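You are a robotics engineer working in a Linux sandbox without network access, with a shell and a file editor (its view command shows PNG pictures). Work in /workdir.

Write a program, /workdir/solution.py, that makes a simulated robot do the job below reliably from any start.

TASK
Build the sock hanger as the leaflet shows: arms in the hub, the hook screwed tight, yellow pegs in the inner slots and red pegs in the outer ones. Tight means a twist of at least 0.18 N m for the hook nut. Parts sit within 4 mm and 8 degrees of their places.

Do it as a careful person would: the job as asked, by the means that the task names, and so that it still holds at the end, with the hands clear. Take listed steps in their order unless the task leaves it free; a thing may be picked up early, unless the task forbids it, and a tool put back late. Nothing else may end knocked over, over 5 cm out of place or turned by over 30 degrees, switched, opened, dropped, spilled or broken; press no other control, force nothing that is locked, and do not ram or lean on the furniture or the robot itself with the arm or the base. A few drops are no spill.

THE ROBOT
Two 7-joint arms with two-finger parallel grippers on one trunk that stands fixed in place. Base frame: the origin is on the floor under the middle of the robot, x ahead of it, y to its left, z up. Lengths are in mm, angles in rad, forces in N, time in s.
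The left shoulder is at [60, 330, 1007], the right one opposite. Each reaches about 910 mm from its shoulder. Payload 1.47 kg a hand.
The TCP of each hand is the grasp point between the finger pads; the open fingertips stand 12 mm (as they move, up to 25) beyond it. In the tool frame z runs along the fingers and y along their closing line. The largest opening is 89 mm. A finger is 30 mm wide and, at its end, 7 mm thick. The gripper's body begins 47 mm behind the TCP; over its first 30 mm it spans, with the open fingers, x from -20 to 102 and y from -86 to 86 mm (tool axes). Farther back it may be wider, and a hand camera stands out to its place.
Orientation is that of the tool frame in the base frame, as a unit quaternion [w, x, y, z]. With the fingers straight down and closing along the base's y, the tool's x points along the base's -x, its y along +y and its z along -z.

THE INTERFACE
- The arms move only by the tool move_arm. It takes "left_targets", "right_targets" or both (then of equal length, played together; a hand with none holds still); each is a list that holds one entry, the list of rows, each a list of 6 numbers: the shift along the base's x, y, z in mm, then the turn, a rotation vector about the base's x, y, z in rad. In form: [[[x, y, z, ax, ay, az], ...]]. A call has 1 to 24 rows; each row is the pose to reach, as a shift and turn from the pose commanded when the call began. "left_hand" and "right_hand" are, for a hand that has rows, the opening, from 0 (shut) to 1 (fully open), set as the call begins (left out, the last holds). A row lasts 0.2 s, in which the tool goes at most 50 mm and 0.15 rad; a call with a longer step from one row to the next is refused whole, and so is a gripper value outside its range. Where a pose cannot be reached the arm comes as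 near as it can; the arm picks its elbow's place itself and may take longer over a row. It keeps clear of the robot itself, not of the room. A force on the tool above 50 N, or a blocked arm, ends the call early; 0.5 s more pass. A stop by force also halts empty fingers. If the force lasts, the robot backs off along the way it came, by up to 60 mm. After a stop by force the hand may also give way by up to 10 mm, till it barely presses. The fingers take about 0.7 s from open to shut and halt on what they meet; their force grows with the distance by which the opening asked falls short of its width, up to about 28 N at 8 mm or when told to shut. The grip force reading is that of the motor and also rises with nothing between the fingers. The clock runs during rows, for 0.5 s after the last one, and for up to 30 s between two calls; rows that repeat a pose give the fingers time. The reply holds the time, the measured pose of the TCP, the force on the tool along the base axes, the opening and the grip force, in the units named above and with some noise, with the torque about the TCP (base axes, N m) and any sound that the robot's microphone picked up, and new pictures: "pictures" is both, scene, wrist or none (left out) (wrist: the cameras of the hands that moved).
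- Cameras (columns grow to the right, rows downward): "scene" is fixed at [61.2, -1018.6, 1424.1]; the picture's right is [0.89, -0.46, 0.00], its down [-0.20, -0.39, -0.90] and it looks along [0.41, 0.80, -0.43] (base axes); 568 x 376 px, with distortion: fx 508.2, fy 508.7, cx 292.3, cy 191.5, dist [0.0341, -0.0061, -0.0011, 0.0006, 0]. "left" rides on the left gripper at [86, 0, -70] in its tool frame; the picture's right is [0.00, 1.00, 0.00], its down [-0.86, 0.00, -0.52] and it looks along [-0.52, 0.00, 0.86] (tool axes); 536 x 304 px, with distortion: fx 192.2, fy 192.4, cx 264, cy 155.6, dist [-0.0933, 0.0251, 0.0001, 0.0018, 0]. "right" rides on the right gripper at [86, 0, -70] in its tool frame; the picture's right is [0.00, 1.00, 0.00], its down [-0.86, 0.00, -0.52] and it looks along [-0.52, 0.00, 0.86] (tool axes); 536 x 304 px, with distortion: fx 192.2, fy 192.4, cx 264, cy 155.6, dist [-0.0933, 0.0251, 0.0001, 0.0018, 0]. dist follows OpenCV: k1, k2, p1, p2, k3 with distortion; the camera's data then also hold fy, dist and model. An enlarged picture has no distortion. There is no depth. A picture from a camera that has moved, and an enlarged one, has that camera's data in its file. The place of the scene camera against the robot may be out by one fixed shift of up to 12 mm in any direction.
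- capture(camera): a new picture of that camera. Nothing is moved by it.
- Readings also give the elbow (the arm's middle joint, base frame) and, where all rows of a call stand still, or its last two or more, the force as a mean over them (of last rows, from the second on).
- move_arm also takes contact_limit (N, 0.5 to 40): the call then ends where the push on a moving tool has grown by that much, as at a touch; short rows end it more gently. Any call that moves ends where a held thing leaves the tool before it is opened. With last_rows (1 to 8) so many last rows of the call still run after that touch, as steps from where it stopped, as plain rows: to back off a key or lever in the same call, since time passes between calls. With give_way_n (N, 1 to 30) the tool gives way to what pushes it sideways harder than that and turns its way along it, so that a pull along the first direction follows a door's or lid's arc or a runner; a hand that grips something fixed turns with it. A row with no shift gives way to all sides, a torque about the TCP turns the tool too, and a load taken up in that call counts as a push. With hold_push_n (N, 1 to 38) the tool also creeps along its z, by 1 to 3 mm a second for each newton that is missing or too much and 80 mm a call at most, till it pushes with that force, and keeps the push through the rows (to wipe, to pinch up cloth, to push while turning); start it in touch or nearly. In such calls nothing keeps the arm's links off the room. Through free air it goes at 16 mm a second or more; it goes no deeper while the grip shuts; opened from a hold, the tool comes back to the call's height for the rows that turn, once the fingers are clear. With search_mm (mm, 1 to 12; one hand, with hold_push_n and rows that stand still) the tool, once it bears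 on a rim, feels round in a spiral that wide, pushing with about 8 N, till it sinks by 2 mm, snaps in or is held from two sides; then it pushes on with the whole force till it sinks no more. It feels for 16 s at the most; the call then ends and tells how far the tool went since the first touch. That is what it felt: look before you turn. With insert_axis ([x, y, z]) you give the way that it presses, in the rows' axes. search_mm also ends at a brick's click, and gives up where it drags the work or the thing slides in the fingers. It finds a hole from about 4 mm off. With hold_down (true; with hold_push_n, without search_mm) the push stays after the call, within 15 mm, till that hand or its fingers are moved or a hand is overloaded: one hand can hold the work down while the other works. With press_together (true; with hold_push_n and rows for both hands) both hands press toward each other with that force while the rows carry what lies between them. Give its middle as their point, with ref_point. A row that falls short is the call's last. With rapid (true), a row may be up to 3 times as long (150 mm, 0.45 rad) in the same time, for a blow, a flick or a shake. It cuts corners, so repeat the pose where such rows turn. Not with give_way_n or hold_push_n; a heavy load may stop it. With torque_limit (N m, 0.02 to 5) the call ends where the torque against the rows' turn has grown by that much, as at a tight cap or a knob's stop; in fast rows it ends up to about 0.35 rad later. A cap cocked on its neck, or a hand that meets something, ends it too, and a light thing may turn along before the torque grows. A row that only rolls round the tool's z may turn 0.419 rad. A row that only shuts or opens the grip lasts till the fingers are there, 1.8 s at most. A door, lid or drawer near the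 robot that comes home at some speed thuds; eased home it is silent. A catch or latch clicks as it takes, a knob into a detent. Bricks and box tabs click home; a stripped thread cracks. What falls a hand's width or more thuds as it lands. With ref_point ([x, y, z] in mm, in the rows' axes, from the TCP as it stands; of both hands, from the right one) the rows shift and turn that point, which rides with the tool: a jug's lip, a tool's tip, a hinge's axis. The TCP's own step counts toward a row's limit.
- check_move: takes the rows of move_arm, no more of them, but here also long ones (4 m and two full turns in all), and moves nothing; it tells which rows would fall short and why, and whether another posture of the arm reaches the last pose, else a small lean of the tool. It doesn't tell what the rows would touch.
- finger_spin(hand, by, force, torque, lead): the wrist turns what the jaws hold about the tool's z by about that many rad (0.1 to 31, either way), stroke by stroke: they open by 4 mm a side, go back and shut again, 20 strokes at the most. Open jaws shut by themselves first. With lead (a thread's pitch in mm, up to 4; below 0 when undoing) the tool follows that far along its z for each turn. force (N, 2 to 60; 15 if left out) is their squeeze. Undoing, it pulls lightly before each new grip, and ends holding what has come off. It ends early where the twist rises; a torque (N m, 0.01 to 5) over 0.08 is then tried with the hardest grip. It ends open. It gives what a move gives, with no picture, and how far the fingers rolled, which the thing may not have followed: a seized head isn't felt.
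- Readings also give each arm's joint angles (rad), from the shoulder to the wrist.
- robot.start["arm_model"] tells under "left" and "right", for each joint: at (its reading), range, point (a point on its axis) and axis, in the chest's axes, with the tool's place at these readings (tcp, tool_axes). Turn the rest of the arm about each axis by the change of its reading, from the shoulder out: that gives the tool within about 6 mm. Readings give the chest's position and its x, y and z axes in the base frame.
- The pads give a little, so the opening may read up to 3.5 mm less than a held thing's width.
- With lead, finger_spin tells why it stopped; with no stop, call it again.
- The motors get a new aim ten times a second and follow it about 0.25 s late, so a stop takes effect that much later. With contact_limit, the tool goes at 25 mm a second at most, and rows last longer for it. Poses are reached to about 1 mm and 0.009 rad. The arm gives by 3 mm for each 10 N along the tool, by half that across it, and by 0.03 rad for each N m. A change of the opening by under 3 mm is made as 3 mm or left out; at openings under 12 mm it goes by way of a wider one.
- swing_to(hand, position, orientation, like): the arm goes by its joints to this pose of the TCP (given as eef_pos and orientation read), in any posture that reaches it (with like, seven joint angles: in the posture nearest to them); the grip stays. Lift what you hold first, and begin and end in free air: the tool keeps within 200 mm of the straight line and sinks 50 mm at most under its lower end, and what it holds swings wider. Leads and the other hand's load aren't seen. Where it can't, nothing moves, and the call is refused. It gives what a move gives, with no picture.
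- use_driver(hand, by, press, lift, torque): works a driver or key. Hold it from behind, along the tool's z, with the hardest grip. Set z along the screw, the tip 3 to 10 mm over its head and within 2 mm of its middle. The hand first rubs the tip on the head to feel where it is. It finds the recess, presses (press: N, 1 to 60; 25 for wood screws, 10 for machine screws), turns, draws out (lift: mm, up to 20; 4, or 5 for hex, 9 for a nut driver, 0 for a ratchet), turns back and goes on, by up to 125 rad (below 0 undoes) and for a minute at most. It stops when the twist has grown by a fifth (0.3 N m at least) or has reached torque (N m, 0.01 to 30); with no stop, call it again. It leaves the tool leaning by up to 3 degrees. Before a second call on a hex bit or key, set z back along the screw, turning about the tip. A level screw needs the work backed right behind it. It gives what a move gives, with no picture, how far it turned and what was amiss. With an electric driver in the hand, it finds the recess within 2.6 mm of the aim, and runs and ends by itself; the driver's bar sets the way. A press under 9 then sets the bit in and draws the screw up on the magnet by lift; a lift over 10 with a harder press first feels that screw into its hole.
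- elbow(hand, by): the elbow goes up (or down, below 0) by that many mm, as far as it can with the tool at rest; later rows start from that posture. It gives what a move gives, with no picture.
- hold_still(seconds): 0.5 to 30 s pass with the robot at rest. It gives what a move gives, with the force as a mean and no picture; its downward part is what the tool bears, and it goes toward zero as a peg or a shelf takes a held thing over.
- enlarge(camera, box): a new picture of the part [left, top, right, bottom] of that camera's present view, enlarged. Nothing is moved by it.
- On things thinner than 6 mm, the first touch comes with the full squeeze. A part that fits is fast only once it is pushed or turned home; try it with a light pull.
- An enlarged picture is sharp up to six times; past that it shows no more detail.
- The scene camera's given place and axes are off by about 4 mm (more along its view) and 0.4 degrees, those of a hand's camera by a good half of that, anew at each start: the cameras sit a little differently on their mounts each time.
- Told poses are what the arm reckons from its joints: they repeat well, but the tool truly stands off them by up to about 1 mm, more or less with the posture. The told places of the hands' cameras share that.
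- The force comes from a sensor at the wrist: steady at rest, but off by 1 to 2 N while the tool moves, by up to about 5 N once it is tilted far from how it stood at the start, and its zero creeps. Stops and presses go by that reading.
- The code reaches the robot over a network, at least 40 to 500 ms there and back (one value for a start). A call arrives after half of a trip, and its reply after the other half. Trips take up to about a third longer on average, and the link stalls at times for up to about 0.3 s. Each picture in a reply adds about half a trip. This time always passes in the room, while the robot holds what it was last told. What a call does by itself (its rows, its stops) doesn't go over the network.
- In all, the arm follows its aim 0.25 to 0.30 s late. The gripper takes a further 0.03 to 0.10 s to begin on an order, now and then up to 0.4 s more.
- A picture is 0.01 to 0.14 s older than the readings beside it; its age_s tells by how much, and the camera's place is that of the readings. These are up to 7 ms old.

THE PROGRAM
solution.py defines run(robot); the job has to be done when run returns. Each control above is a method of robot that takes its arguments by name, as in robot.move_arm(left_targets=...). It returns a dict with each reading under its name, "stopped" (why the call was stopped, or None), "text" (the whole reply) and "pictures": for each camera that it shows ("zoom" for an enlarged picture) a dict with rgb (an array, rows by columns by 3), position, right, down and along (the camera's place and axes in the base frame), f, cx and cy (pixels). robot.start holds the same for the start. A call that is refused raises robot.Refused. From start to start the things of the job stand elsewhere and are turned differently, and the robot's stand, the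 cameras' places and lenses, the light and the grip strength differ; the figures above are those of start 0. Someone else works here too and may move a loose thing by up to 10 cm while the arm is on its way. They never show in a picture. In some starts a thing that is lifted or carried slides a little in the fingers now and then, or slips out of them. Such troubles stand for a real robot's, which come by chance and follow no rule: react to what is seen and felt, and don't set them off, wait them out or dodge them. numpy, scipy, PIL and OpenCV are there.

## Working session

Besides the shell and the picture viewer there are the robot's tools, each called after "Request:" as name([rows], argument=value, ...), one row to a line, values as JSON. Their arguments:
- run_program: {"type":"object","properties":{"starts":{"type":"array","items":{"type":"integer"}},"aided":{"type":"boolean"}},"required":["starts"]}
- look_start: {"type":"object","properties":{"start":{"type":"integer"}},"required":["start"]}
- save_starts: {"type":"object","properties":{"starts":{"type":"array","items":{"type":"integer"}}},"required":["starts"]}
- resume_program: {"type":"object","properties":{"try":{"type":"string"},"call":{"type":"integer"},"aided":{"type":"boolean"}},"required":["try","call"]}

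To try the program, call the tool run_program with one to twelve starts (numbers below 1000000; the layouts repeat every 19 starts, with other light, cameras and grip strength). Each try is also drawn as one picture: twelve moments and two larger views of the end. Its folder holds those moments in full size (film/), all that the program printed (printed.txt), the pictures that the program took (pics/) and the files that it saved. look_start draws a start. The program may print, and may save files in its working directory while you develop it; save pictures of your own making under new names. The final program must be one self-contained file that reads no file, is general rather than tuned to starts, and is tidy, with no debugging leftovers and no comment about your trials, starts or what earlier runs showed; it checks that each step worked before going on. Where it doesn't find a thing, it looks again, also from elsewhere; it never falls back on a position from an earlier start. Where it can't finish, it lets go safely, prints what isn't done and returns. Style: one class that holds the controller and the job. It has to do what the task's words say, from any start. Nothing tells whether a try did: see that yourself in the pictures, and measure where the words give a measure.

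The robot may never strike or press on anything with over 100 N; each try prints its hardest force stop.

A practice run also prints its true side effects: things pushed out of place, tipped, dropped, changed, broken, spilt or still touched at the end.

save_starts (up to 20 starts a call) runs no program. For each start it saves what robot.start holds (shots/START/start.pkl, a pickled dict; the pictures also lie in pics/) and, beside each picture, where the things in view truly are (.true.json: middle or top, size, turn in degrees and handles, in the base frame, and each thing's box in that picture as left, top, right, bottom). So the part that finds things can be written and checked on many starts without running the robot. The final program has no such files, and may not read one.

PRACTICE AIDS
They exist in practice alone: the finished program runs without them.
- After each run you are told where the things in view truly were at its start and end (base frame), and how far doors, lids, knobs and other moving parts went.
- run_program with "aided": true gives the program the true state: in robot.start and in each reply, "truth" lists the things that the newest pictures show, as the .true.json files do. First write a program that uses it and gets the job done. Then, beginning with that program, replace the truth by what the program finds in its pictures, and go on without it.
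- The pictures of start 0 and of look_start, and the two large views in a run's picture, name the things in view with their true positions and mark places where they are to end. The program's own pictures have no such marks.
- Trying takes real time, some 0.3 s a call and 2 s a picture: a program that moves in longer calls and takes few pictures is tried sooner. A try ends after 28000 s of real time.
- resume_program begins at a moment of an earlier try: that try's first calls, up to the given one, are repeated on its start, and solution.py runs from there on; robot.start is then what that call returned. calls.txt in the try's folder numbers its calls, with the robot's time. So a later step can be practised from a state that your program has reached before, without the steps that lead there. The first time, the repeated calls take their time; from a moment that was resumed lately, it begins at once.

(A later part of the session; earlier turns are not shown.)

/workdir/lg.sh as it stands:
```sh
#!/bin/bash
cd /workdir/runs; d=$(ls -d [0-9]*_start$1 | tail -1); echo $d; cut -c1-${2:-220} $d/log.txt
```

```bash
    def view_nut(self):
        """Finds the hanger, then how high on its stud and how turned the nut is."""
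        nut, views = self.stud.part, self.view_hanger(2)
        axis = shift(*self.hub.pose[:3, 3])
        guesses = spun([shift(z=z) for z in (3, 7)], 12)
        found = views and self.spot(nut, views, [axis @ guess for guess in guesses], 2, (1, 1, 3, 0.005, 0.005, 0.2), axis, 8)
        if not found or found.score < 0.7 * FOUND:
            raise Setback("the hook nut is not seen on the hub")
        nut.pose = axis @ shift(z=found.pose[2, 3] - axis[2, 3]) @ turn(z=heading(found.pose[:3, 0]))
        return (nut.pose - axis)[2, 3]

    def tighten(self):
        """Turns the hook by half turns. For the last ones the hand pushes the hub onto the table, which holds it."""
        height, nut = self.view_nut(), self.stud.part
        axis, hand = self.hub.pose[:3, 3], self.nearer_hand(self.hub.pose[:3, 3])
        last = heading(axis - hand.points[0]) - PI / 2
        stroke = 0.4 + (heading(nut.pose[:3, 0]) - last - 0.4) % PI

        def at_hook(above=0.0):
            return shift(*axis) @ shift(z=height + HOOK.grasps[0].pose[2, 3] + above) @ upright(last + stroke)

        self.grip(hand, 66)
        self.travel(hand, at_hook(65))
        if not self.sight(hand, self.stud):
            raise Setback("the hanger is no longer where it was")
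        axis, twist = self.hub.pose[:3, 3], 0.0
        for _ in range(14):
            if not self.move(hand, at_hook(), step=4, contact_limit=5, rest=2):
                break
            zero, idle = self.force(hand), self.twist(hand)
            if abs(self.grip(hand, 0) - 8) > 3:
                break
            firm = height < CLAMPED + 1.6
            self.press(hand, PUSH if firm else 6, zero)
            lead = min(PITCH * stroke / (2 * PI), max(height - CLAMPED, 0))
            turned = self.follow(hand, np.r_[0, 0, -lead, 0, 0, -stroke], spin=0.05 if firm else 0.2,
                                 torque_limit=TIGHT if firm else TIGHT / 2)
            twist = firm * (self.twist(hand) - idle if turned else TIGHT)
            self.press(hand, 0, zero)
            self.grip(hand, 66)
            hand.aim, height, stroke = self.pose(hand), height - lead, PI
            if twist > 0.8 * TIGHT or not turned:
                break
            self.follow(hand, np.r_[0, 0, 0, 0, 0, stroke], spin=0.3, rest=0)
        self.release(hand, 66)
        if twist > 0.8 * TIGHT:
            for socket in self.sockets[:4]:    # the nut presses the arms level
                socket.part.pose = self.hub.pose @ socket.place
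        if self.view_nut() > CLAMPED + 2 or twist < 0.8 * TIGHT:
            raise Setback("the hook nut is not tight yet")
        self.tight = True

    def review(self):
        """Looks at the finished hanger; a peg that is not seen in its slot counts as missing."""
        views = self.view_hanger(2)
        if not views:
            raise Setback("the hanger is no longer where it was")
        for socket in self.sockets[5:]:
            peg = socket.part
            found = self.spot(peg, views, [peg.pose], 2, (1, 1, 2, 0.02, 0.02, 0.05), peg.pose, 1)
            if found.score < 0.6 * FOUND or apart(found.pose, peg.pose)[0] > 4:
                socket.part = None
                raise Setback(f"a {peg.kind.name} is not seen in its slot")
        self.finished = True

    def next_step(self):
        if self.empty(ARMS):
            if not self.mounted() and not any(hand.load for hand in self.hands.values()):
                self.make_room()
            self.mount(ARMS)
        elif self.empty(HOOK):
            self.mount(HOOK)
        elif not self.tight:
            self.tighten()
        elif self.empty(YELLOW) or self.empty(RED):
            self.mount(YELLOW if self.empty(YELLOW) else RED)
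        else:
            self.review()

    def take_stock(self):
        """Makes sure of what the hands hold and where the hanger is; surveys the table if anything is missing."""
        for hand in self.hands.values():
            if hand.load and self.opening(hand) < 2:
                self.forget([hand.load])
                hand.load = None
        known = sum(among(thing.kind, STEPS) for thing in self.things) == 13
        if not (known and self.view_hanger()):
            self.survey()

    def build(self):
        for attempt in range(30):
            try:
                self.take_stock()
                while not self.finished:
                    self.next_step()
                break
            except (Setback, self.robot.Refused) as setback:
                print(f"Setback {attempt + 1}: {setback}")
        for hand in self.hands.values():
            try:
                if hand.load:
                    self.put_down(hand)
                self.park(hand)
            except (Setback, self.robot.Refused) as setback:
                print(f"Clearing away: {setback}")
        print(self.report())

    def report(self):
        if self.finished:
            return "The sock hanger is built."
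        undone = [f"{count - sum(part.kind is kind for part in self.mounted())} x {kind.name} not mounted"
                  for kind, count in zip(STEPS, (4, 1, 4, 4)) if sum(part.kind is kind for part in self.mounted()) < count]
        return "Not done: " + ", ".join(undone + ["hook nut not tight"] * (not self.tight) or ["the last check"])
E
cat > dev/p5_run.py <<'E'


def run(robot):
    SockHanger(robot).build()
E
python - <<'E'
s=open('/workdir/dev/p3_control.py').read()
a=s.index('    def clearance('); b=s.index('    # ------------------------------------------------------------ motion')
s=s[:a]+'''    def free_room(self, stance, obstacles, load=None):
        """How far the arm, its gripper and its load stay from the table and the obstacles."""
        points = apply(stance.tool, stance.gripper.skin)
        if load:
            points = np.vstack([points, apply(stance.tool @ load.grip, load.shape.skin)])
        return min(points[:, 2].min() - self.table - 22, gap(points, obstacles), self.arm_gap(stance, obstacles))

    def clearance(self, hand, posture, obstacles, other):
        """The free room round the arm in a posture, the other arm's stance included."""
        stance = self.stance(hand, posture)
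        return min(self.free_room(stance, obstacles + [(other.tool, other.gripper)], hand.load),
                   self.mutual_gap(stance, other))

'''+s[b:]
open('/workdir/dev/p3_control.py','w').write(s)
E
cat > dev/x_common.py <<'E'
import traceback
LOG=open('log.txt','w')
def log(*a):
    print(*a,file=LOG); LOG.flush()
_print=print
def print(*a,**k):
    if 'file' in k: return _print(*a,**k)
    log('PRINT',*a)
    if not str(a[0]).startswith('Setback'): _print(*a)
KINDS={k.name:k for k in (ARMS,HOOK,YELLOW,RED,HUBS)}
_locate=locate
def locate(views,body,colour,guesses,*a,**k):
    t=time.process_time(); r=_locate(views,body,colour,guesses,*a,**k)
    g=min(guesses,key=lambda g:apart(g,r.pose)[0]+60*apart(g,r.pose)[1]); d=between(g,r.pose)
    who=[f.name for f in traceback.extract_stack()[-5:-1] if f.name not in('spot','find_hanger')][-1]
    log(f'    loc {who} {colour} v{[v.n for v in views]} s={r.score:.2f} n={r.count} d={d[:3].round(1)} {np.degrees(d[3:]).round(1)}')
    for v in views:
        v.items=getattr(v,'items',[])+[(body,r.pose)]; overlay(v,[(body,r.pose)]).save(f'o{v.n:03d}.jpg')
    return r
class XX(Dev):
    calls=0
    def save(self):
        d=dict(vars(self)); d.pop('robot'); d['readings']={k:v for k,v in self.readings.items() if k!='pictures'}; d['wide_views']=[] if self.mounted() else self.wide_views
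        pickle.dump(d,open(f'state_{self.calls}.pkl','wb'))
    def call(self,c,**a):
        self.calls+=1
        r=super().call(c,**a)
        if r.get('stopped'): log('    stop',self.calls,r['stopped'][:100])
        for l in r.get('text','').split('\n'):
            if 'sound' in l or 'heard' in l or 'microphone' in l: log('    SOUND',self.calls,l)
        return r
    @classmethod
    def load(cls,robot,f):
        j=cls.__new__(cls); vars(j).update(pickle.load(open(f,'rb'))); j.robot=robot
        for t in j.things:
            if t.kind: t.kind=KINDS[t.kind.name]; t.shape=t.kind.shape
            else: t.shape=LEAFLET if t is j.leaflet else RACK
        for s in j.sockets: s.kind=KINDS[s.kind.name]
        j.misses=[(KINDS[k.name],c) for k,c in j.misses]
        return j
    def st(self,hand,tag=''):
        r=self.readings; n=hand.name
        log(tag,ps(self.pose(hand)),'F',r[n+'_contact_force'],'T',r[n+'_wrist_torque'],'w',r[n+'_gripper_width'],'q7',r[n+'_joint angles'][6])
    def plan(self,part):
        t=time.process_time(); p=super().plan(part)
        log('  plan',part.kind.name,p and [(s.hand.name,s.grasp.pose[:3,3].round().tolist(),s.grasp.pose[:3,2].round(1).tolist(),round(float(s.cost),1),round(float(getattr(s,'crowding',0)),1)) for s in p],f'{time.process_time()-t:.1f}s call {self.calls}'); return p
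    def next_step(self):
        self.save(); log('STEP call',self.calls,'t',self.readings['clock'],'mounted',len(self.mounted()),'hub',ps(self.hub.pose)); super().next_step()
    def take_stock(self):
        if self.calls and not getattr(self,'resumed',0): self.save(); log('STOCK call',self.calls)
        if getattr(self,'resumed',0)==1: self.resumed=0; return
        self.resumed=0
        super().take_stock()
    def survey(self):
        t=time.process_time(); super().survey()
        log('SURVEY',f'{time.process_time()-t:.0f}s table {self.table:.1f}',[(t.kind.name[:3],*apply(t.pose,t.shape.centre).round().astype(int).tolist()) for t in self.things if t.kind and not among(t,self.mounted())])
    def calibrate(self,hand):
        super().calibrate(hand); log('calib',hand.name,ps(hand.trim))
    def better_place(self):
        g=super().better_place(); log('better place',None if g is None else g[:2,3],self.awkwardness(self.hub.pose[None,:2,3])); return g
    def enters(self,hand,pose):
        part=hand.load; ok=super().enters(hand,pose); log('  enters',ok,'dz',round((part.pose-pose)[2,3],1),self.force(hand)); return ok
    def note_mounted(self,part):
        ok=super().note_mounted(part)
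        if ok:
            s=[s for s in self.sockets if s.part is part][0]; log('  MOUNTED',part.kind.name,ps(inv(s.holder.pose@s.place)@part.pose))
        return ok
    def press(self,hand,push,zero):
        if push==0: self.st(hand,'  stroke end')
        c=self.calls; super().press(hand,push,zero)
        if push>20: self.st(hand,f'  pressed {self.calls-c}')
    def view_nut(self):
        h=super().view_nut(); log('  nut height',round(h,2),'rel yaw',round(np.degrees(wrap(heading(self.stud.part.pose[:3,0])-heading(self.hub.pose[:3,0]))),1)); return h
def run(robot):
    if RESUME:
        j=XX.load(robot,RESUME); j.resumed=RESUME_MODE
    else: j=XX(robot)
    j.build()
RESUME=None
E
cat > mk.sh <<'E'
#!/bin/bash
# mk.sh final | dev [statefile [mode]]
cd /workdir; P="dev/p1_geometry.py dev/p2_vision.py dev/p2b_search.py dev/p3_control.py dev/p4_job.py"
if [ "$1" = final ]; then cat $P dev/p5_run.py > solution.py
else cat $P dev/dbg.py dev/x_common.py > solution.py
  if [ -n "$2" ]; then echo "RESUME='/workdir/runs/$2'; RESUME_MODE=${3:-1}" >> solution.py; fi
fi
python -c "import ast;ast.parse(open('solution.py').read())"
E
sed -i "s/'p3_control','dbg'/'p3_control+p4_job','dbg'/; s|exec(open(f'/workdir/dev/{f}.py').read(),G)|exec(compile(''.join(open(f'/workdir/dev/{g}.py').read() for g in f.split('+')),f,'exec'),G)|" dev/data.py; sed -i "s/o{int(k):03d}.png/o{int(k):03d}.jpg/" dev/om.py; ./mk.sh dev; cd dev; python -c "from data import *; print(len(ARMS.grasps))"
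```

```text
112
```

Request:
run_program(starts=[1])

```text
start 1: the program ran to its end; ended at 1278 s after 843 calls; force stops 0; side effects: none; picture: runs/017_start1/film.png
truly, at the start (base frame, mm): sock hanger hub middle [500.0, 298.0, 798.0], turned 27.0 degrees; hanger arm middle [368.0, 565.0, 758.0], turned -94.0 degrees; hanger peg middle [374.0, -8.0, 784.0], turned -93.0 degrees; hanger peg middle [380.0, 96.0, 784.0], turned -93.0 degrees; hanger arm middle [407.0, 536.0, 758.0], turned -88.0 degrees; hanger peg middle [446.0, -64.0, 784.0], turned -93.0 degrees; hanger peg middle [371.0, -60.0, 784.0], turned -93.0 degrees; hanger arm middle [498.0, 564.0, 755.0], turned -104.0 degrees; hanger peg middle [452.0, 40.0, 784.0], turned -93.0 degrees; hanger peg middle [449.0, -12.0, 784.0], turned -93.0 degrees; hanger arm middle [598.0, 520.0, 752.0], turned -34.0 degrees; hanger peg middle [377.0, 44.0, 784.0], turned -93.0 degrees; hanger peg middle [455.0, 92.0, 784.0], turned -93.0 degrees; hook nut middle [588.0, 65.0, 773.0], turned -26.0 degrees; hanger peg board middle [465.0, 13.0, 758.0], turned -93.0 degrees; yellow plug middle [674.0, -67.0, 754.0], turned -90.0 degrees
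truly, at the end (base frame, mm): sock hanger hub middle [502.0, 296.0, 798.0], turned 14.0 degrees; hanger arm middle [519.0, 225.0, 835.0], turned -76.0 degrees; hanger peg middle [432.0, 279.0, 821.0], turned 13.0 degrees; hanger peg middle [380.0, 96.0, 784.0], turned -93.0 degrees; hanger arm middle [485.0, 367.0, 835.0], turned 104.0 degrees; hanger peg middle [519.0, 227.0, 821.0], turned 104.0 degrees; hanger peg middle [371.0, -60.0, 784.0], turned -93.0 degrees; hanger arm middle [431.0, 279.0, 835.0], turned -167.0 degrees; hanger peg middle [452.0, 40.0, 784.0], turned -94.0 degrees; hanger peg middle [449.0, -12.0, 784.0], turned -93.0 degrees; hanger arm middle [573.0, 313.0, 835.0], turned 14.0 degrees; hanger peg middle [377.0, 44.0, 784.0], turned -93.0 degrees; hanger peg middle [455.0, 92.0, 784.0], turned -93.0 degrees; hook nut middle [502.0, 296.0, 887.0], turned 7.0 degrees; hanger arm board middle [468.0, 558.0, 748.0], turned -94.0 degrees
Not done: 2 x yellow peg not mounted, 4 x red peg not mounted
```

```bash
cd /workdir; ./lg.sh 1 200 | awk '!/ loc / || /s=0\.[0-5]/' | head -150
```

```text
017_start1
calib left [-0.58 -0.06  1.05] [ 0.05  0.19 -0.03]
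calib right [-0.71  1.35  0.86] [ 0.01 -0.2  -0.02]
SURVEY 19s table 740.0 [('hub', 500, 297, 798), ('arm', 498, 563, 754), ('arm', 407, 535, 754), ('arm', 600, 517, 754), ('arm', 368, 564, 754), ('hoo', 590, 66, 770), ('yel', 447, -63, 784), ('yel', 4
STEP call 68 t 102.5 mounted 0 hub [500.18 297.06 843.97] [27.31  0.    0.  ]
better place None [0.]
  plan arm [('left', [52.0, 0.0, 15.0], [0.0, 0.0, -1.0], 0.1, 0.0), ('left', [52.0, 0.0, 15.0], [0.0, 0.0, -1.0], 0.1, 0.0)] 0.2s call 78
  plan arm [('left', [52.0, 0.0, 15.0], [-0.0, -0.0, -1.0], 0.0, 0.0), ('left', [52.0, 0.0, 15.0], [-0.0, -0.0, -1.0], 0.0, 0.0)] 0.1s call 88
  enters True dz -0.6 [-0.1 -0.2  0.1]
  MOUNTED arm [ 1.03 -0.36 -1.73] [-0.    1.31  0.24]
STEP call 102 t 175.1 mounted 1 hub [499.88 296.52 843.97] [27.46  0.    0.  ]
  plan arm [('left', [102.0, 0.0, 15.0], [0.0, 0.0, -1.0], 0.5, 0.8), ('left', [102.0, 0.0, 15.0], [0.0, 0.0, -1.0], 1.7, 0.0)] 0.5s call 108
  plan arm [('left', [102.0, 1.0, 14.0], [0.0, -0.0, -1.0], 0.0, 0.0), ('left', [102.0, 1.0, 14.0], [0.0, -0.0, -1.0], 0.0, 0.0)] 0.1s call 118
  enters True dz -0.6 [ 0.  -0.4  1.5]
  MOUNTED arm [ 0.44  0.   -1.55] [ 0.12  1.3  -0.69]
STEP call 132 t 222.4 mounted 2 hub [500.01 296.96 843.97] [27.13  0.    0.  ]
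  plan arm [('left', [52.0, 0.0, 15.0], [0.0, 0.0, -1.0], 0.1, 0.0), ('left', [52.0, 0.0, 15.0], [0.0, 0.0, -1.0], 0.1, 0.0)] 0.1s call 138
  plan arm [('left', [51.0, -0.0, 15.0], [-0.0, 0.0, -1.0], 0.0, 0.0), ('left', [51.0, -0.0, 15.0], [-0.0, 0.0, -1.0], 0.0, 0.0)] 0.1s call 148
  enters True dz -0.5 [ 0.2 -0.4  1. ]
  MOUNTED arm [ 1.17 -0.33 -1.97] [-0.14  0.89 -0.04]
STEP call 163 t 266.4 mounted 3 hub [500.26 296.1  843.97] [27.48  0.    0.  ]
  plan arm [('left', [52.0, 0.0, 15.0], [0.0, 0.0, -1.0], 0.2, 0.0), ('left', [52.0, 0.0, 15.0], [0.0, 0.0, -1.0], 0.1, 0.0)] 0.1s call 169
    loc check_load teal v[60] s=0.59 n=126 d=[ 0.1 -0.3 -0.9] [-0.4  0.1 -0.1]
    loc check_load teal v[60] s=0.59 n=126 d=[ 0.1 -0.3 -0.9] [-0.4  0.1 -0.1]
  plan arm [('left', [52.0, -0.0, 15.0], [-0.0, 0.0, -1.0], 0.0, 0.0), ('left', [52.0, -0.0, 15.0], [-0.0, 0.0, -1.0], 0.0, 0.0)] 0.0s call 179
  enters True dz -0.9 [ 0.2 -0.5 -0.2]
  MOUNTED arm [ 1.19  0.01 -2.85] [-0.21  0.89  0.04]
STEP call 194 t 312.1 mounted 4 hub [500.49 296.23 843.97] [27.61  0.    0.  ]
  plan hook nut [('right', [10.0, -0.0, 2.0], [-1.0, 0.0, 0.0], 0.0, 0.0), ('left', [0.0, 0.0, 64.0], [0.0, 0.0, -1.0], 0.7, 0.0), ('left', [0.0, 0.0, 64.0], [0.0, 0.0, -1.0], 0.0, 0.0)] 0.5s call 200
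  plan hook nut [('right', [11.0, -0.0, 3.0], [-1.0, -0.0, -0.0], 0.0, 0.0), ('left', [0.0, 0.0, 64.0], [0.0, 0.0, -1.0], 0.7, 0.0), ('left', [0.0, 0.0, 64.0], [0.0, 0.0, -1.0], 0.0, 0.0)] 0.1s call 2
  plan hook nut [('left', [1.0, -0.0, 63.0], [-0.0, 0.0, -1.0], 0.0, 0.0), ('left', [1.0, -0.0, 63.0], [-0.0, 0.0, -1.0], 0.0, 0.0)] 0.1s call 231
    stop 239 stopped in row 5 (left hand): the force on the tool changed by as much as was asked; the commanded p
  enters False dz 6.9 [ 0.1 -0.4 -0.4]
    stop 247 stopped in row 9 (left hand): the force on the tool changed by as much as was asked; the commanded p
  enters True dz 1.0 [ 0.  -0.4 -2.1]
  MOUNTED hook nut [-2.49 -0.19  1.37] [-0.23  1.04 -0.01]
STEP call 254 t 409.3 mounted 5 hub [503.93 299.04 843.97] [27.73  0.    0.  ]
  nut height 7.62 rel yaw -0.1
  stroke end [503.1 297.8 914.5] [ -94.21   -0.08 -179.92] F [0.2, -1.7, 5.2] T [0.14, 0.03, 0.03] w 8.1 q7 -1.574
  stroke end [502.3 297.1 913.8] [ -93.97    0.01 -179.84] F [-1.7, -1.5, 6.7] T [0.11, 0.19, 0.03] w 8.1 q7 -1.569
  stroke end [503.1 297.9 913. ] [ -93.73    0.01 -179.68] F [1.3, -0.7, 4.8] T [0.09, 0.11, 0.02] w 8.1 q7 -1.564
  stroke end [501.8 297.1 911.4] [ -93.81    0.33 -179.85] F [-0.4, -1.2, 5.4] T [0.08, 0.14, 0.02] w 8.1 q7 -1.557
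  stroke end [503.9 298.1 910.8] [ -93.97    0.01 -179.84] F [0.6, -1.5, 4.9] T [0.13, 0.05, 0.02] w 8.1 q7 -1.569
  pressed 4 [503.4 298.3 910.7] [ 85.7    0.3  179.34] F [-2.3, -0.6, 30.2] T [0.03, 0.6, -0.05] w 8.1 q7 1.56
  stroke end [502.9 295.3 909.1] [ -94.46   -0.38 -179.26] F [-1.9, -4.5, 30.1] T [-0.04, 0.57, 0.03] w 8.1 q7 -1.581
  pressed 5 [504.1 298.  909.2] [ 86.27   0.05 179.11] F [-0.9, -0.1, 31.0] T [0.09, 0.61, 0.03] w 8.1 q7 1.574
    stop 344 stopped in row 4 (left hand): the torque grew by the amount asked; the commanded pose is now the mea
  stroke end [503.2 298.3 908.3] [  10.33   -1.5  -179.91] F [-0.1, -0.5, -0.1] T [0.1, -0.04, 0.02] w 8.1 q7 0.258
    loc view_hanger None v[87, 88] s=0.19 n=1181 d=[1.8 0.7 0.3] [ 0.  -0.1 -0.7]
    loc view_nut white v[87, 88] s=0.59 n=215 d=[ 0.4 -0.1 -0.6] [ 0.3  0.1 -2.3]
  nut height 2.4 rel yaw -7.2
STEP call 353 t 590.6 mounted 5 hub [504.15 298.77 843.97] [16.96  0.    0.  ]
  plan yellow peg [('left', [0.0, 0.0, 15.0], [0.0, 0.0, -1.0], 0.0, 0.0), ('left', [0.0, 0.0, 15.0], [0.0, 0.0, -1.0], 0.0, 0.1)] 0.2s call 362
    loc seize yellow v[92] s=0.12 n=31 d=[ 0.3 -1.5  2.2] [-0.2  0.1 -0. ]
PRINT Setback 1: the fingers did not close well on the yellow peg
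STOCK call 376
STEP call 379 t 634.4 mounted 5 hub [504.13 298.38 843.97] [16.91  0.    0.  ]
  plan yellow peg [('left', [0.0, 0.0, 15.0], [0.0, 0.0, -1.0], 0.0, 0.0), ('left', [0.0, 0.0, 15.0], [0.0, 0.0, -1.0], 0.0, 0.1)] 0.1s call 385
    loc seize yellow v[97] s=0.16 n=29 d=[-0.1  1.6  0.7] [-0.2 -0.2 -0.8]
PRINT Setback 2: the fingers did not close well on the yellow peg
STOCK call 395
STEP call 398 t 664.4 mounted 5 hub [504.12 298.35 843.97] [16.91  0.    0.  ]
  plan yellow peg [('right', [4.0, 0.0, 17.0], [-0.3, 0.0, -1.0], 0.2, 0.0), ('right', [4.0, 0.0, 17.0], [-0.3, 0.0, -1.0], 0.7, 0.1)] 0.1s call 407
    loc seize yellow v[102] s=0.57 n=17 d=[-0.6  0.5 -0.5] [ 0.5 -0.1  0.7]
  plan yellow peg [('right', [4.0, -0.0, 16.0], [-0.3, 0.0, -1.0], 0.0, 0.0), ('right', [4.0, -0.0, 16.0], [-0.3, 0.0, -1.0], 0.1, 0.1)] 0.1s call 417
    loc check_load yellow v[104] s=0.59 n=38 d=[-0.   0.1  0.1] [ 0.4  0.  -0. ]
    loc check_load yellow v[104] s=0.59 n=40 d=[0.  0.  0.2] [ 0.5  0.1 -0.3]
    loc check_load yellow v[105] s=0.59 n=39 d=[-0.3 -0.1 -0.6] [ 0.  -0.1 -0.1]
  enters True dz 0.0 [-0.2  0.7  2.4]
    loc sight None v[108] s=0.25 n=343 d=[-1.7 -2.7  0.2] [-0.1  0.1  0.5]
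PRINT Setback 3: the yellow peg does not sit in its place
STOCK call 430
    loc view_hanger None v[109] s=0.19 n=555 d=[-0.1 -2.2 -0.7] [-0.1  0.   0.1]
STEP call 436 t 729.4 mounted 5 hub [502.31 295.67 843.97] [98.82  0.    0.  ]
  plan yellow peg [('right', [4.0, 0.0, 17.0], [-0.3, 0.0, -1.0], 0.2, 0.0), ('right', [4.0, 0.0, 17.0], [-0.3, 0.0, -1.0], 0.7, 0.1)] 0.2s call 442
    loc seize yellow v[113] s=0.11 n=22 d=[0.1 0.6 0.7] [ 0.5 -0.2 -0.1]
PRINT Setback 4: the fingers did not close well on the yellow peg
STOCK call 455
STEP call 461 t 774.8 mounted 5 hub [501.98 295.56 843.97] [98.81  0.    0.  ]
  plan yellow peg [('left', [-4.0, 0.0, 17.0], [0.3, 0.0, -1.0], 0.2, 0.0), ('left', [-4.0, 0.0, 17.0], [0.3, 0.0, -1.0], 0.7, 0.1)] 0.2s call 470
    loc seize yellow v[117] s=0.13 n=54 d=[-0.2  1.  -0.2] [-0.2 -0.  -0.1]
PRINT Setback 5: the yellow peg is no longer where it was
STOCK call 478
STEP call 481 t 808.5 mounted 5 hub [502.14 295.84 843.97] [98.81  0.    0.  ]
  plan yellow peg [('left', [-4.0, 0.0, 17.0], [0.3, 0.0, -1.0], 0.3, 0.0), ('left', [-4.0, 0.0, 17.0], [0.3, 0.0, -1.0], 0.7, 0.1)] 0.2s call 487
    loc seize yellow v[121] s=0.13 n=55 d=[-0.3  1.1 -0.3] [ 0.1 -0.3 -0.5]
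PRINT Setback 6: the yellow peg is no longer where it was
STOCK call 491
STEP call 494 t 823.6 mounted 5 hub [502.06 295.91 843.97] [98.8  0.   0. ]
  plan yellow peg [('left', [-4.0, 0.0, 17.0], [0.3, 0.0, -1.0], 0.2, 0.0), ('left', [-4.0, 0.0, 17.0], [0.3, 0.0, -1.0], 0.7, 0.1)] 0.2s call 500
    loc seize yellow v[125] s=0.12 n=55 d=[ 0.   1.  -0.1] [-0.1 -0.3 -0.5]
PRINT Setback 7: the yellow peg is no longer where it was
STOCK call 504
STEP call 507 t 839.2 mounted 5 hub [502.32 295.78 843.97] [98.81  0.    0.  ]
  MOUNTED yellow peg [-0.91 -0.18  0.19] [ 0.36 -0.21 -0.52]
STEP call 513 t 846.6 mounted 6 hub [502.32 295.78 843.97] [98.81  0.    0.  ]
  plan yellow peg [('right', [4.0, 0.0, 17.0], [-0.3, 0.0, -1.0], 0.2, 0.0), ('right', [4.0, 0.0, 17.0], [-0.3, 0.0, -1.0], 0.7, 0.1)] 0.1s call 522
    loc seize yellow v[132] s=0.50 n=17 d=[-0.   0.3 -0.3] [ 0.7  0.2 -0.4]
    loc check_load yellow v[133] s=0.58 n=36 d=[ 0.1 -0.6  1.1] [-1.   0.1  0. ]
  plan yellow peg [('right', [4.0, -0.0, 17.0], [-0.3, -0.0, -1.0], 0.0, 0.0), ('right', [4.0, -0.0, 17.0], [-0.3, -0.0, -1.0], 0.1, 0.2)] 0.1s call 532
    loc check_load yellow v[134] s=0.57 n=38 d=[ 0.2 -0.3 -0.4] [ 0.3 -0.3 -0.1]
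    loc check_load yellow v[134] s=0.57 n=38 d=[ 0.3 -0.4 -0.6] [ 0.4 -0.2 -0. ]
  enters True dz -0.3 [0.7 0.5 1.9]
    loc sight None v[138] s=0.34 n=341 d=[-0.2 -0.7  0.1] [-0.  -0.   0.3]
PRINT Setback 8: the yellow peg does not sit in its place
STOCK call 545
    loc view_hanger None v[139] s=0.41 n=583 d=[-0.4 -2.1 -0.3] [ 0.1 -0.1  2. ]
STEP call 551 t 913.0 mounted 6 hub [501.86 294.85 843.97] [103.18   0.     0.  ]
  plan yellow peg [('left', [-4.0, 0.0, 17.0], [0.3, 0.0, -1.0], 0.2, 0.0), ('left', [-4.0, 0.0, 17.0], [0.3, 0.0, -1.0], 0.7, 0.1)] 0.2s call 557
    loc seize yellow v[142] s=0.14 n=55 d=[-0.2  0.8  0.4] [-0.1  0.4 -0.4]
PRINT Setback 9: the yellow peg is no longer where it was
STOCK call 561
STEP call 564 t 930.7 mounted 6 hub [501.76 295.04 843.97] [103.17   0.     0.  ]
  plan yellow peg [('left', [-4.0, 0.0, 17.0], [0.3, 0.0, -1.0], 0.3, 0.0), ('left', [-4.0, 0.0, 17.0], [0.3, 0.0, -1.0], 0.7, 0.1)] 0.1s call 570
    loc seize yellow v[146] s=0.13 n=55 d=[-0.1  1.1 -0. ] [-0.3  0.2 -0.2]
PRINT Setback 10: the yellow peg is no longer where it was
STOCK call 574
STEP call 577 t 946.5 mounted 6 hub [501.73 295.13 843.97] [103.16   0.     0.  ]
  plan yellow peg [('left', [-4.0, 0.0, 17.0], [0.3, 0.0, -1.0], 0.2, 0.0), ('left', [-4.0, 0.0, 17.0], [0.3, 0.0, -1.0], 0.7, 0.1)] 0.1s call 583
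    loc seize yellow v[150] s=0.14 n=53 d=[-0.   1.2  0.2] [ 0.4 -0.1 -0.5]
PRINT Setback 11: the yellow peg is no longer where it was
STOCK call 587
STEP call 590 t 961.8 mounted 6 hub [501.79 295.09 843.97] [103.17   0.     0.  ]
  MOUNTED yellow peg [-1.2   0.62  0.87] [ 0.6  -0.68 -0.59]
STEP call 596 t 970.3 mounted 7 hub [501.79 295.09 843.97] [103.17   0.     0.  ]
  plan yellow peg [('left', [-4.0, 0.0, 17.0], [0.3, 0.0, -1.0], 0.3, 0.0), ('left', [-4.0, 0.0, 17.0], [0.3, 0.0, -1.0], 0.7, 0.1)] 0.1s call 602
    loc seize yellow v[156] s=0.14 n=55 d=[ 0.1  0.9 -0.1] [-0.2 -0.3 -0.2]
PRINT Setback 12: the yellow peg is no longer where it was
STOCK call 606
STEP call 609 t 986.5 mounted 7 hub [501.87 295.05 843.97] [103.16   0.     0.  ]
  plan yellow peg [('left', [-4.0, 0.0, 17.0], [0.3, 0.0, -1.0], 0.2, 0.0), ('left', [-4.0, 0.0, 17.0], [0.3, 0.0, -1.0], 0.7, 0.1)] 0.1s call 615
    loc seize yellow v[160] s=0.13 n=55 d=[-0.2  0.9  0.1] [ 0.2  0.3 -0.2]
PRINT Setback 13: the yellow peg is no longer where it was
STOCK call 619
STEP call 622 t 1001.7 mounted 7 hub [501.81 295.15 843.97] [103.15   0.     0.  ]
  plan yellow peg [('left', [-4.0, 0.0, 17.0], [0.3, 0.0, -1.0], 0.3, 0.0), ('left', [-4.0, 0.0, 17.0], [0.3, 0.0, -1.0], 0.7, 0.1)] 0.1s call 628
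    loc seize yellow v[164] s=0.13 n=55 d=[ 0.   1.2 -0.2] [-0.3 -0.4  0.1]
PRINT Setback 14: the yellow peg is no longer where it was
STOCK call 632
STEP call 635 t 1018.4 mounted 7 hub [501.61 295.08 843.97] [103.15   0.     0.  ]
  plan yellow peg [('left', [-4.0, 0.0, 17.0], [0.3, 0.0, -1.0], 0.2, 0.0), ('left', [-4.0, 0.0, 17.0], [0.3, 0.0, -1.0], 0.7, 0.1)] 0.1s call 641
    loc seize yellow v[168] s=0.14 n=55 d=[0.4 0.9 0.5] [ 0.4  0.1 -0.5]
PRINT Setback 15: the yellow peg is no longer where it was
STOCK call 645
STEP call 648 t 1035.3 mounted 7 hub [501.94 294.95 843.97] [103.17   0.     0.  ]
  plan yellow peg [('left', [-4.0, 0.0, 17.0], [0.3, 0.0, -1.0], 0.2, 0.0), ('left', [-4.0, 0.0, 17.0], [0.3, 0.0, -1.0], 0.7, 0.1)] 0.1s call 654
    loc seize yellow v[172] s=0.12 n=53 d=[-0.1  1.6  0. ] [ 0.1 -0.4 -0.3]
PRINT Setback 16: the yellow peg is no longer where it was
STOCK call 658
STEP call 661 t 1052.1 mounted 7 hub [501.68 295.01 843.97] [103.17   0.     0.  ]
```

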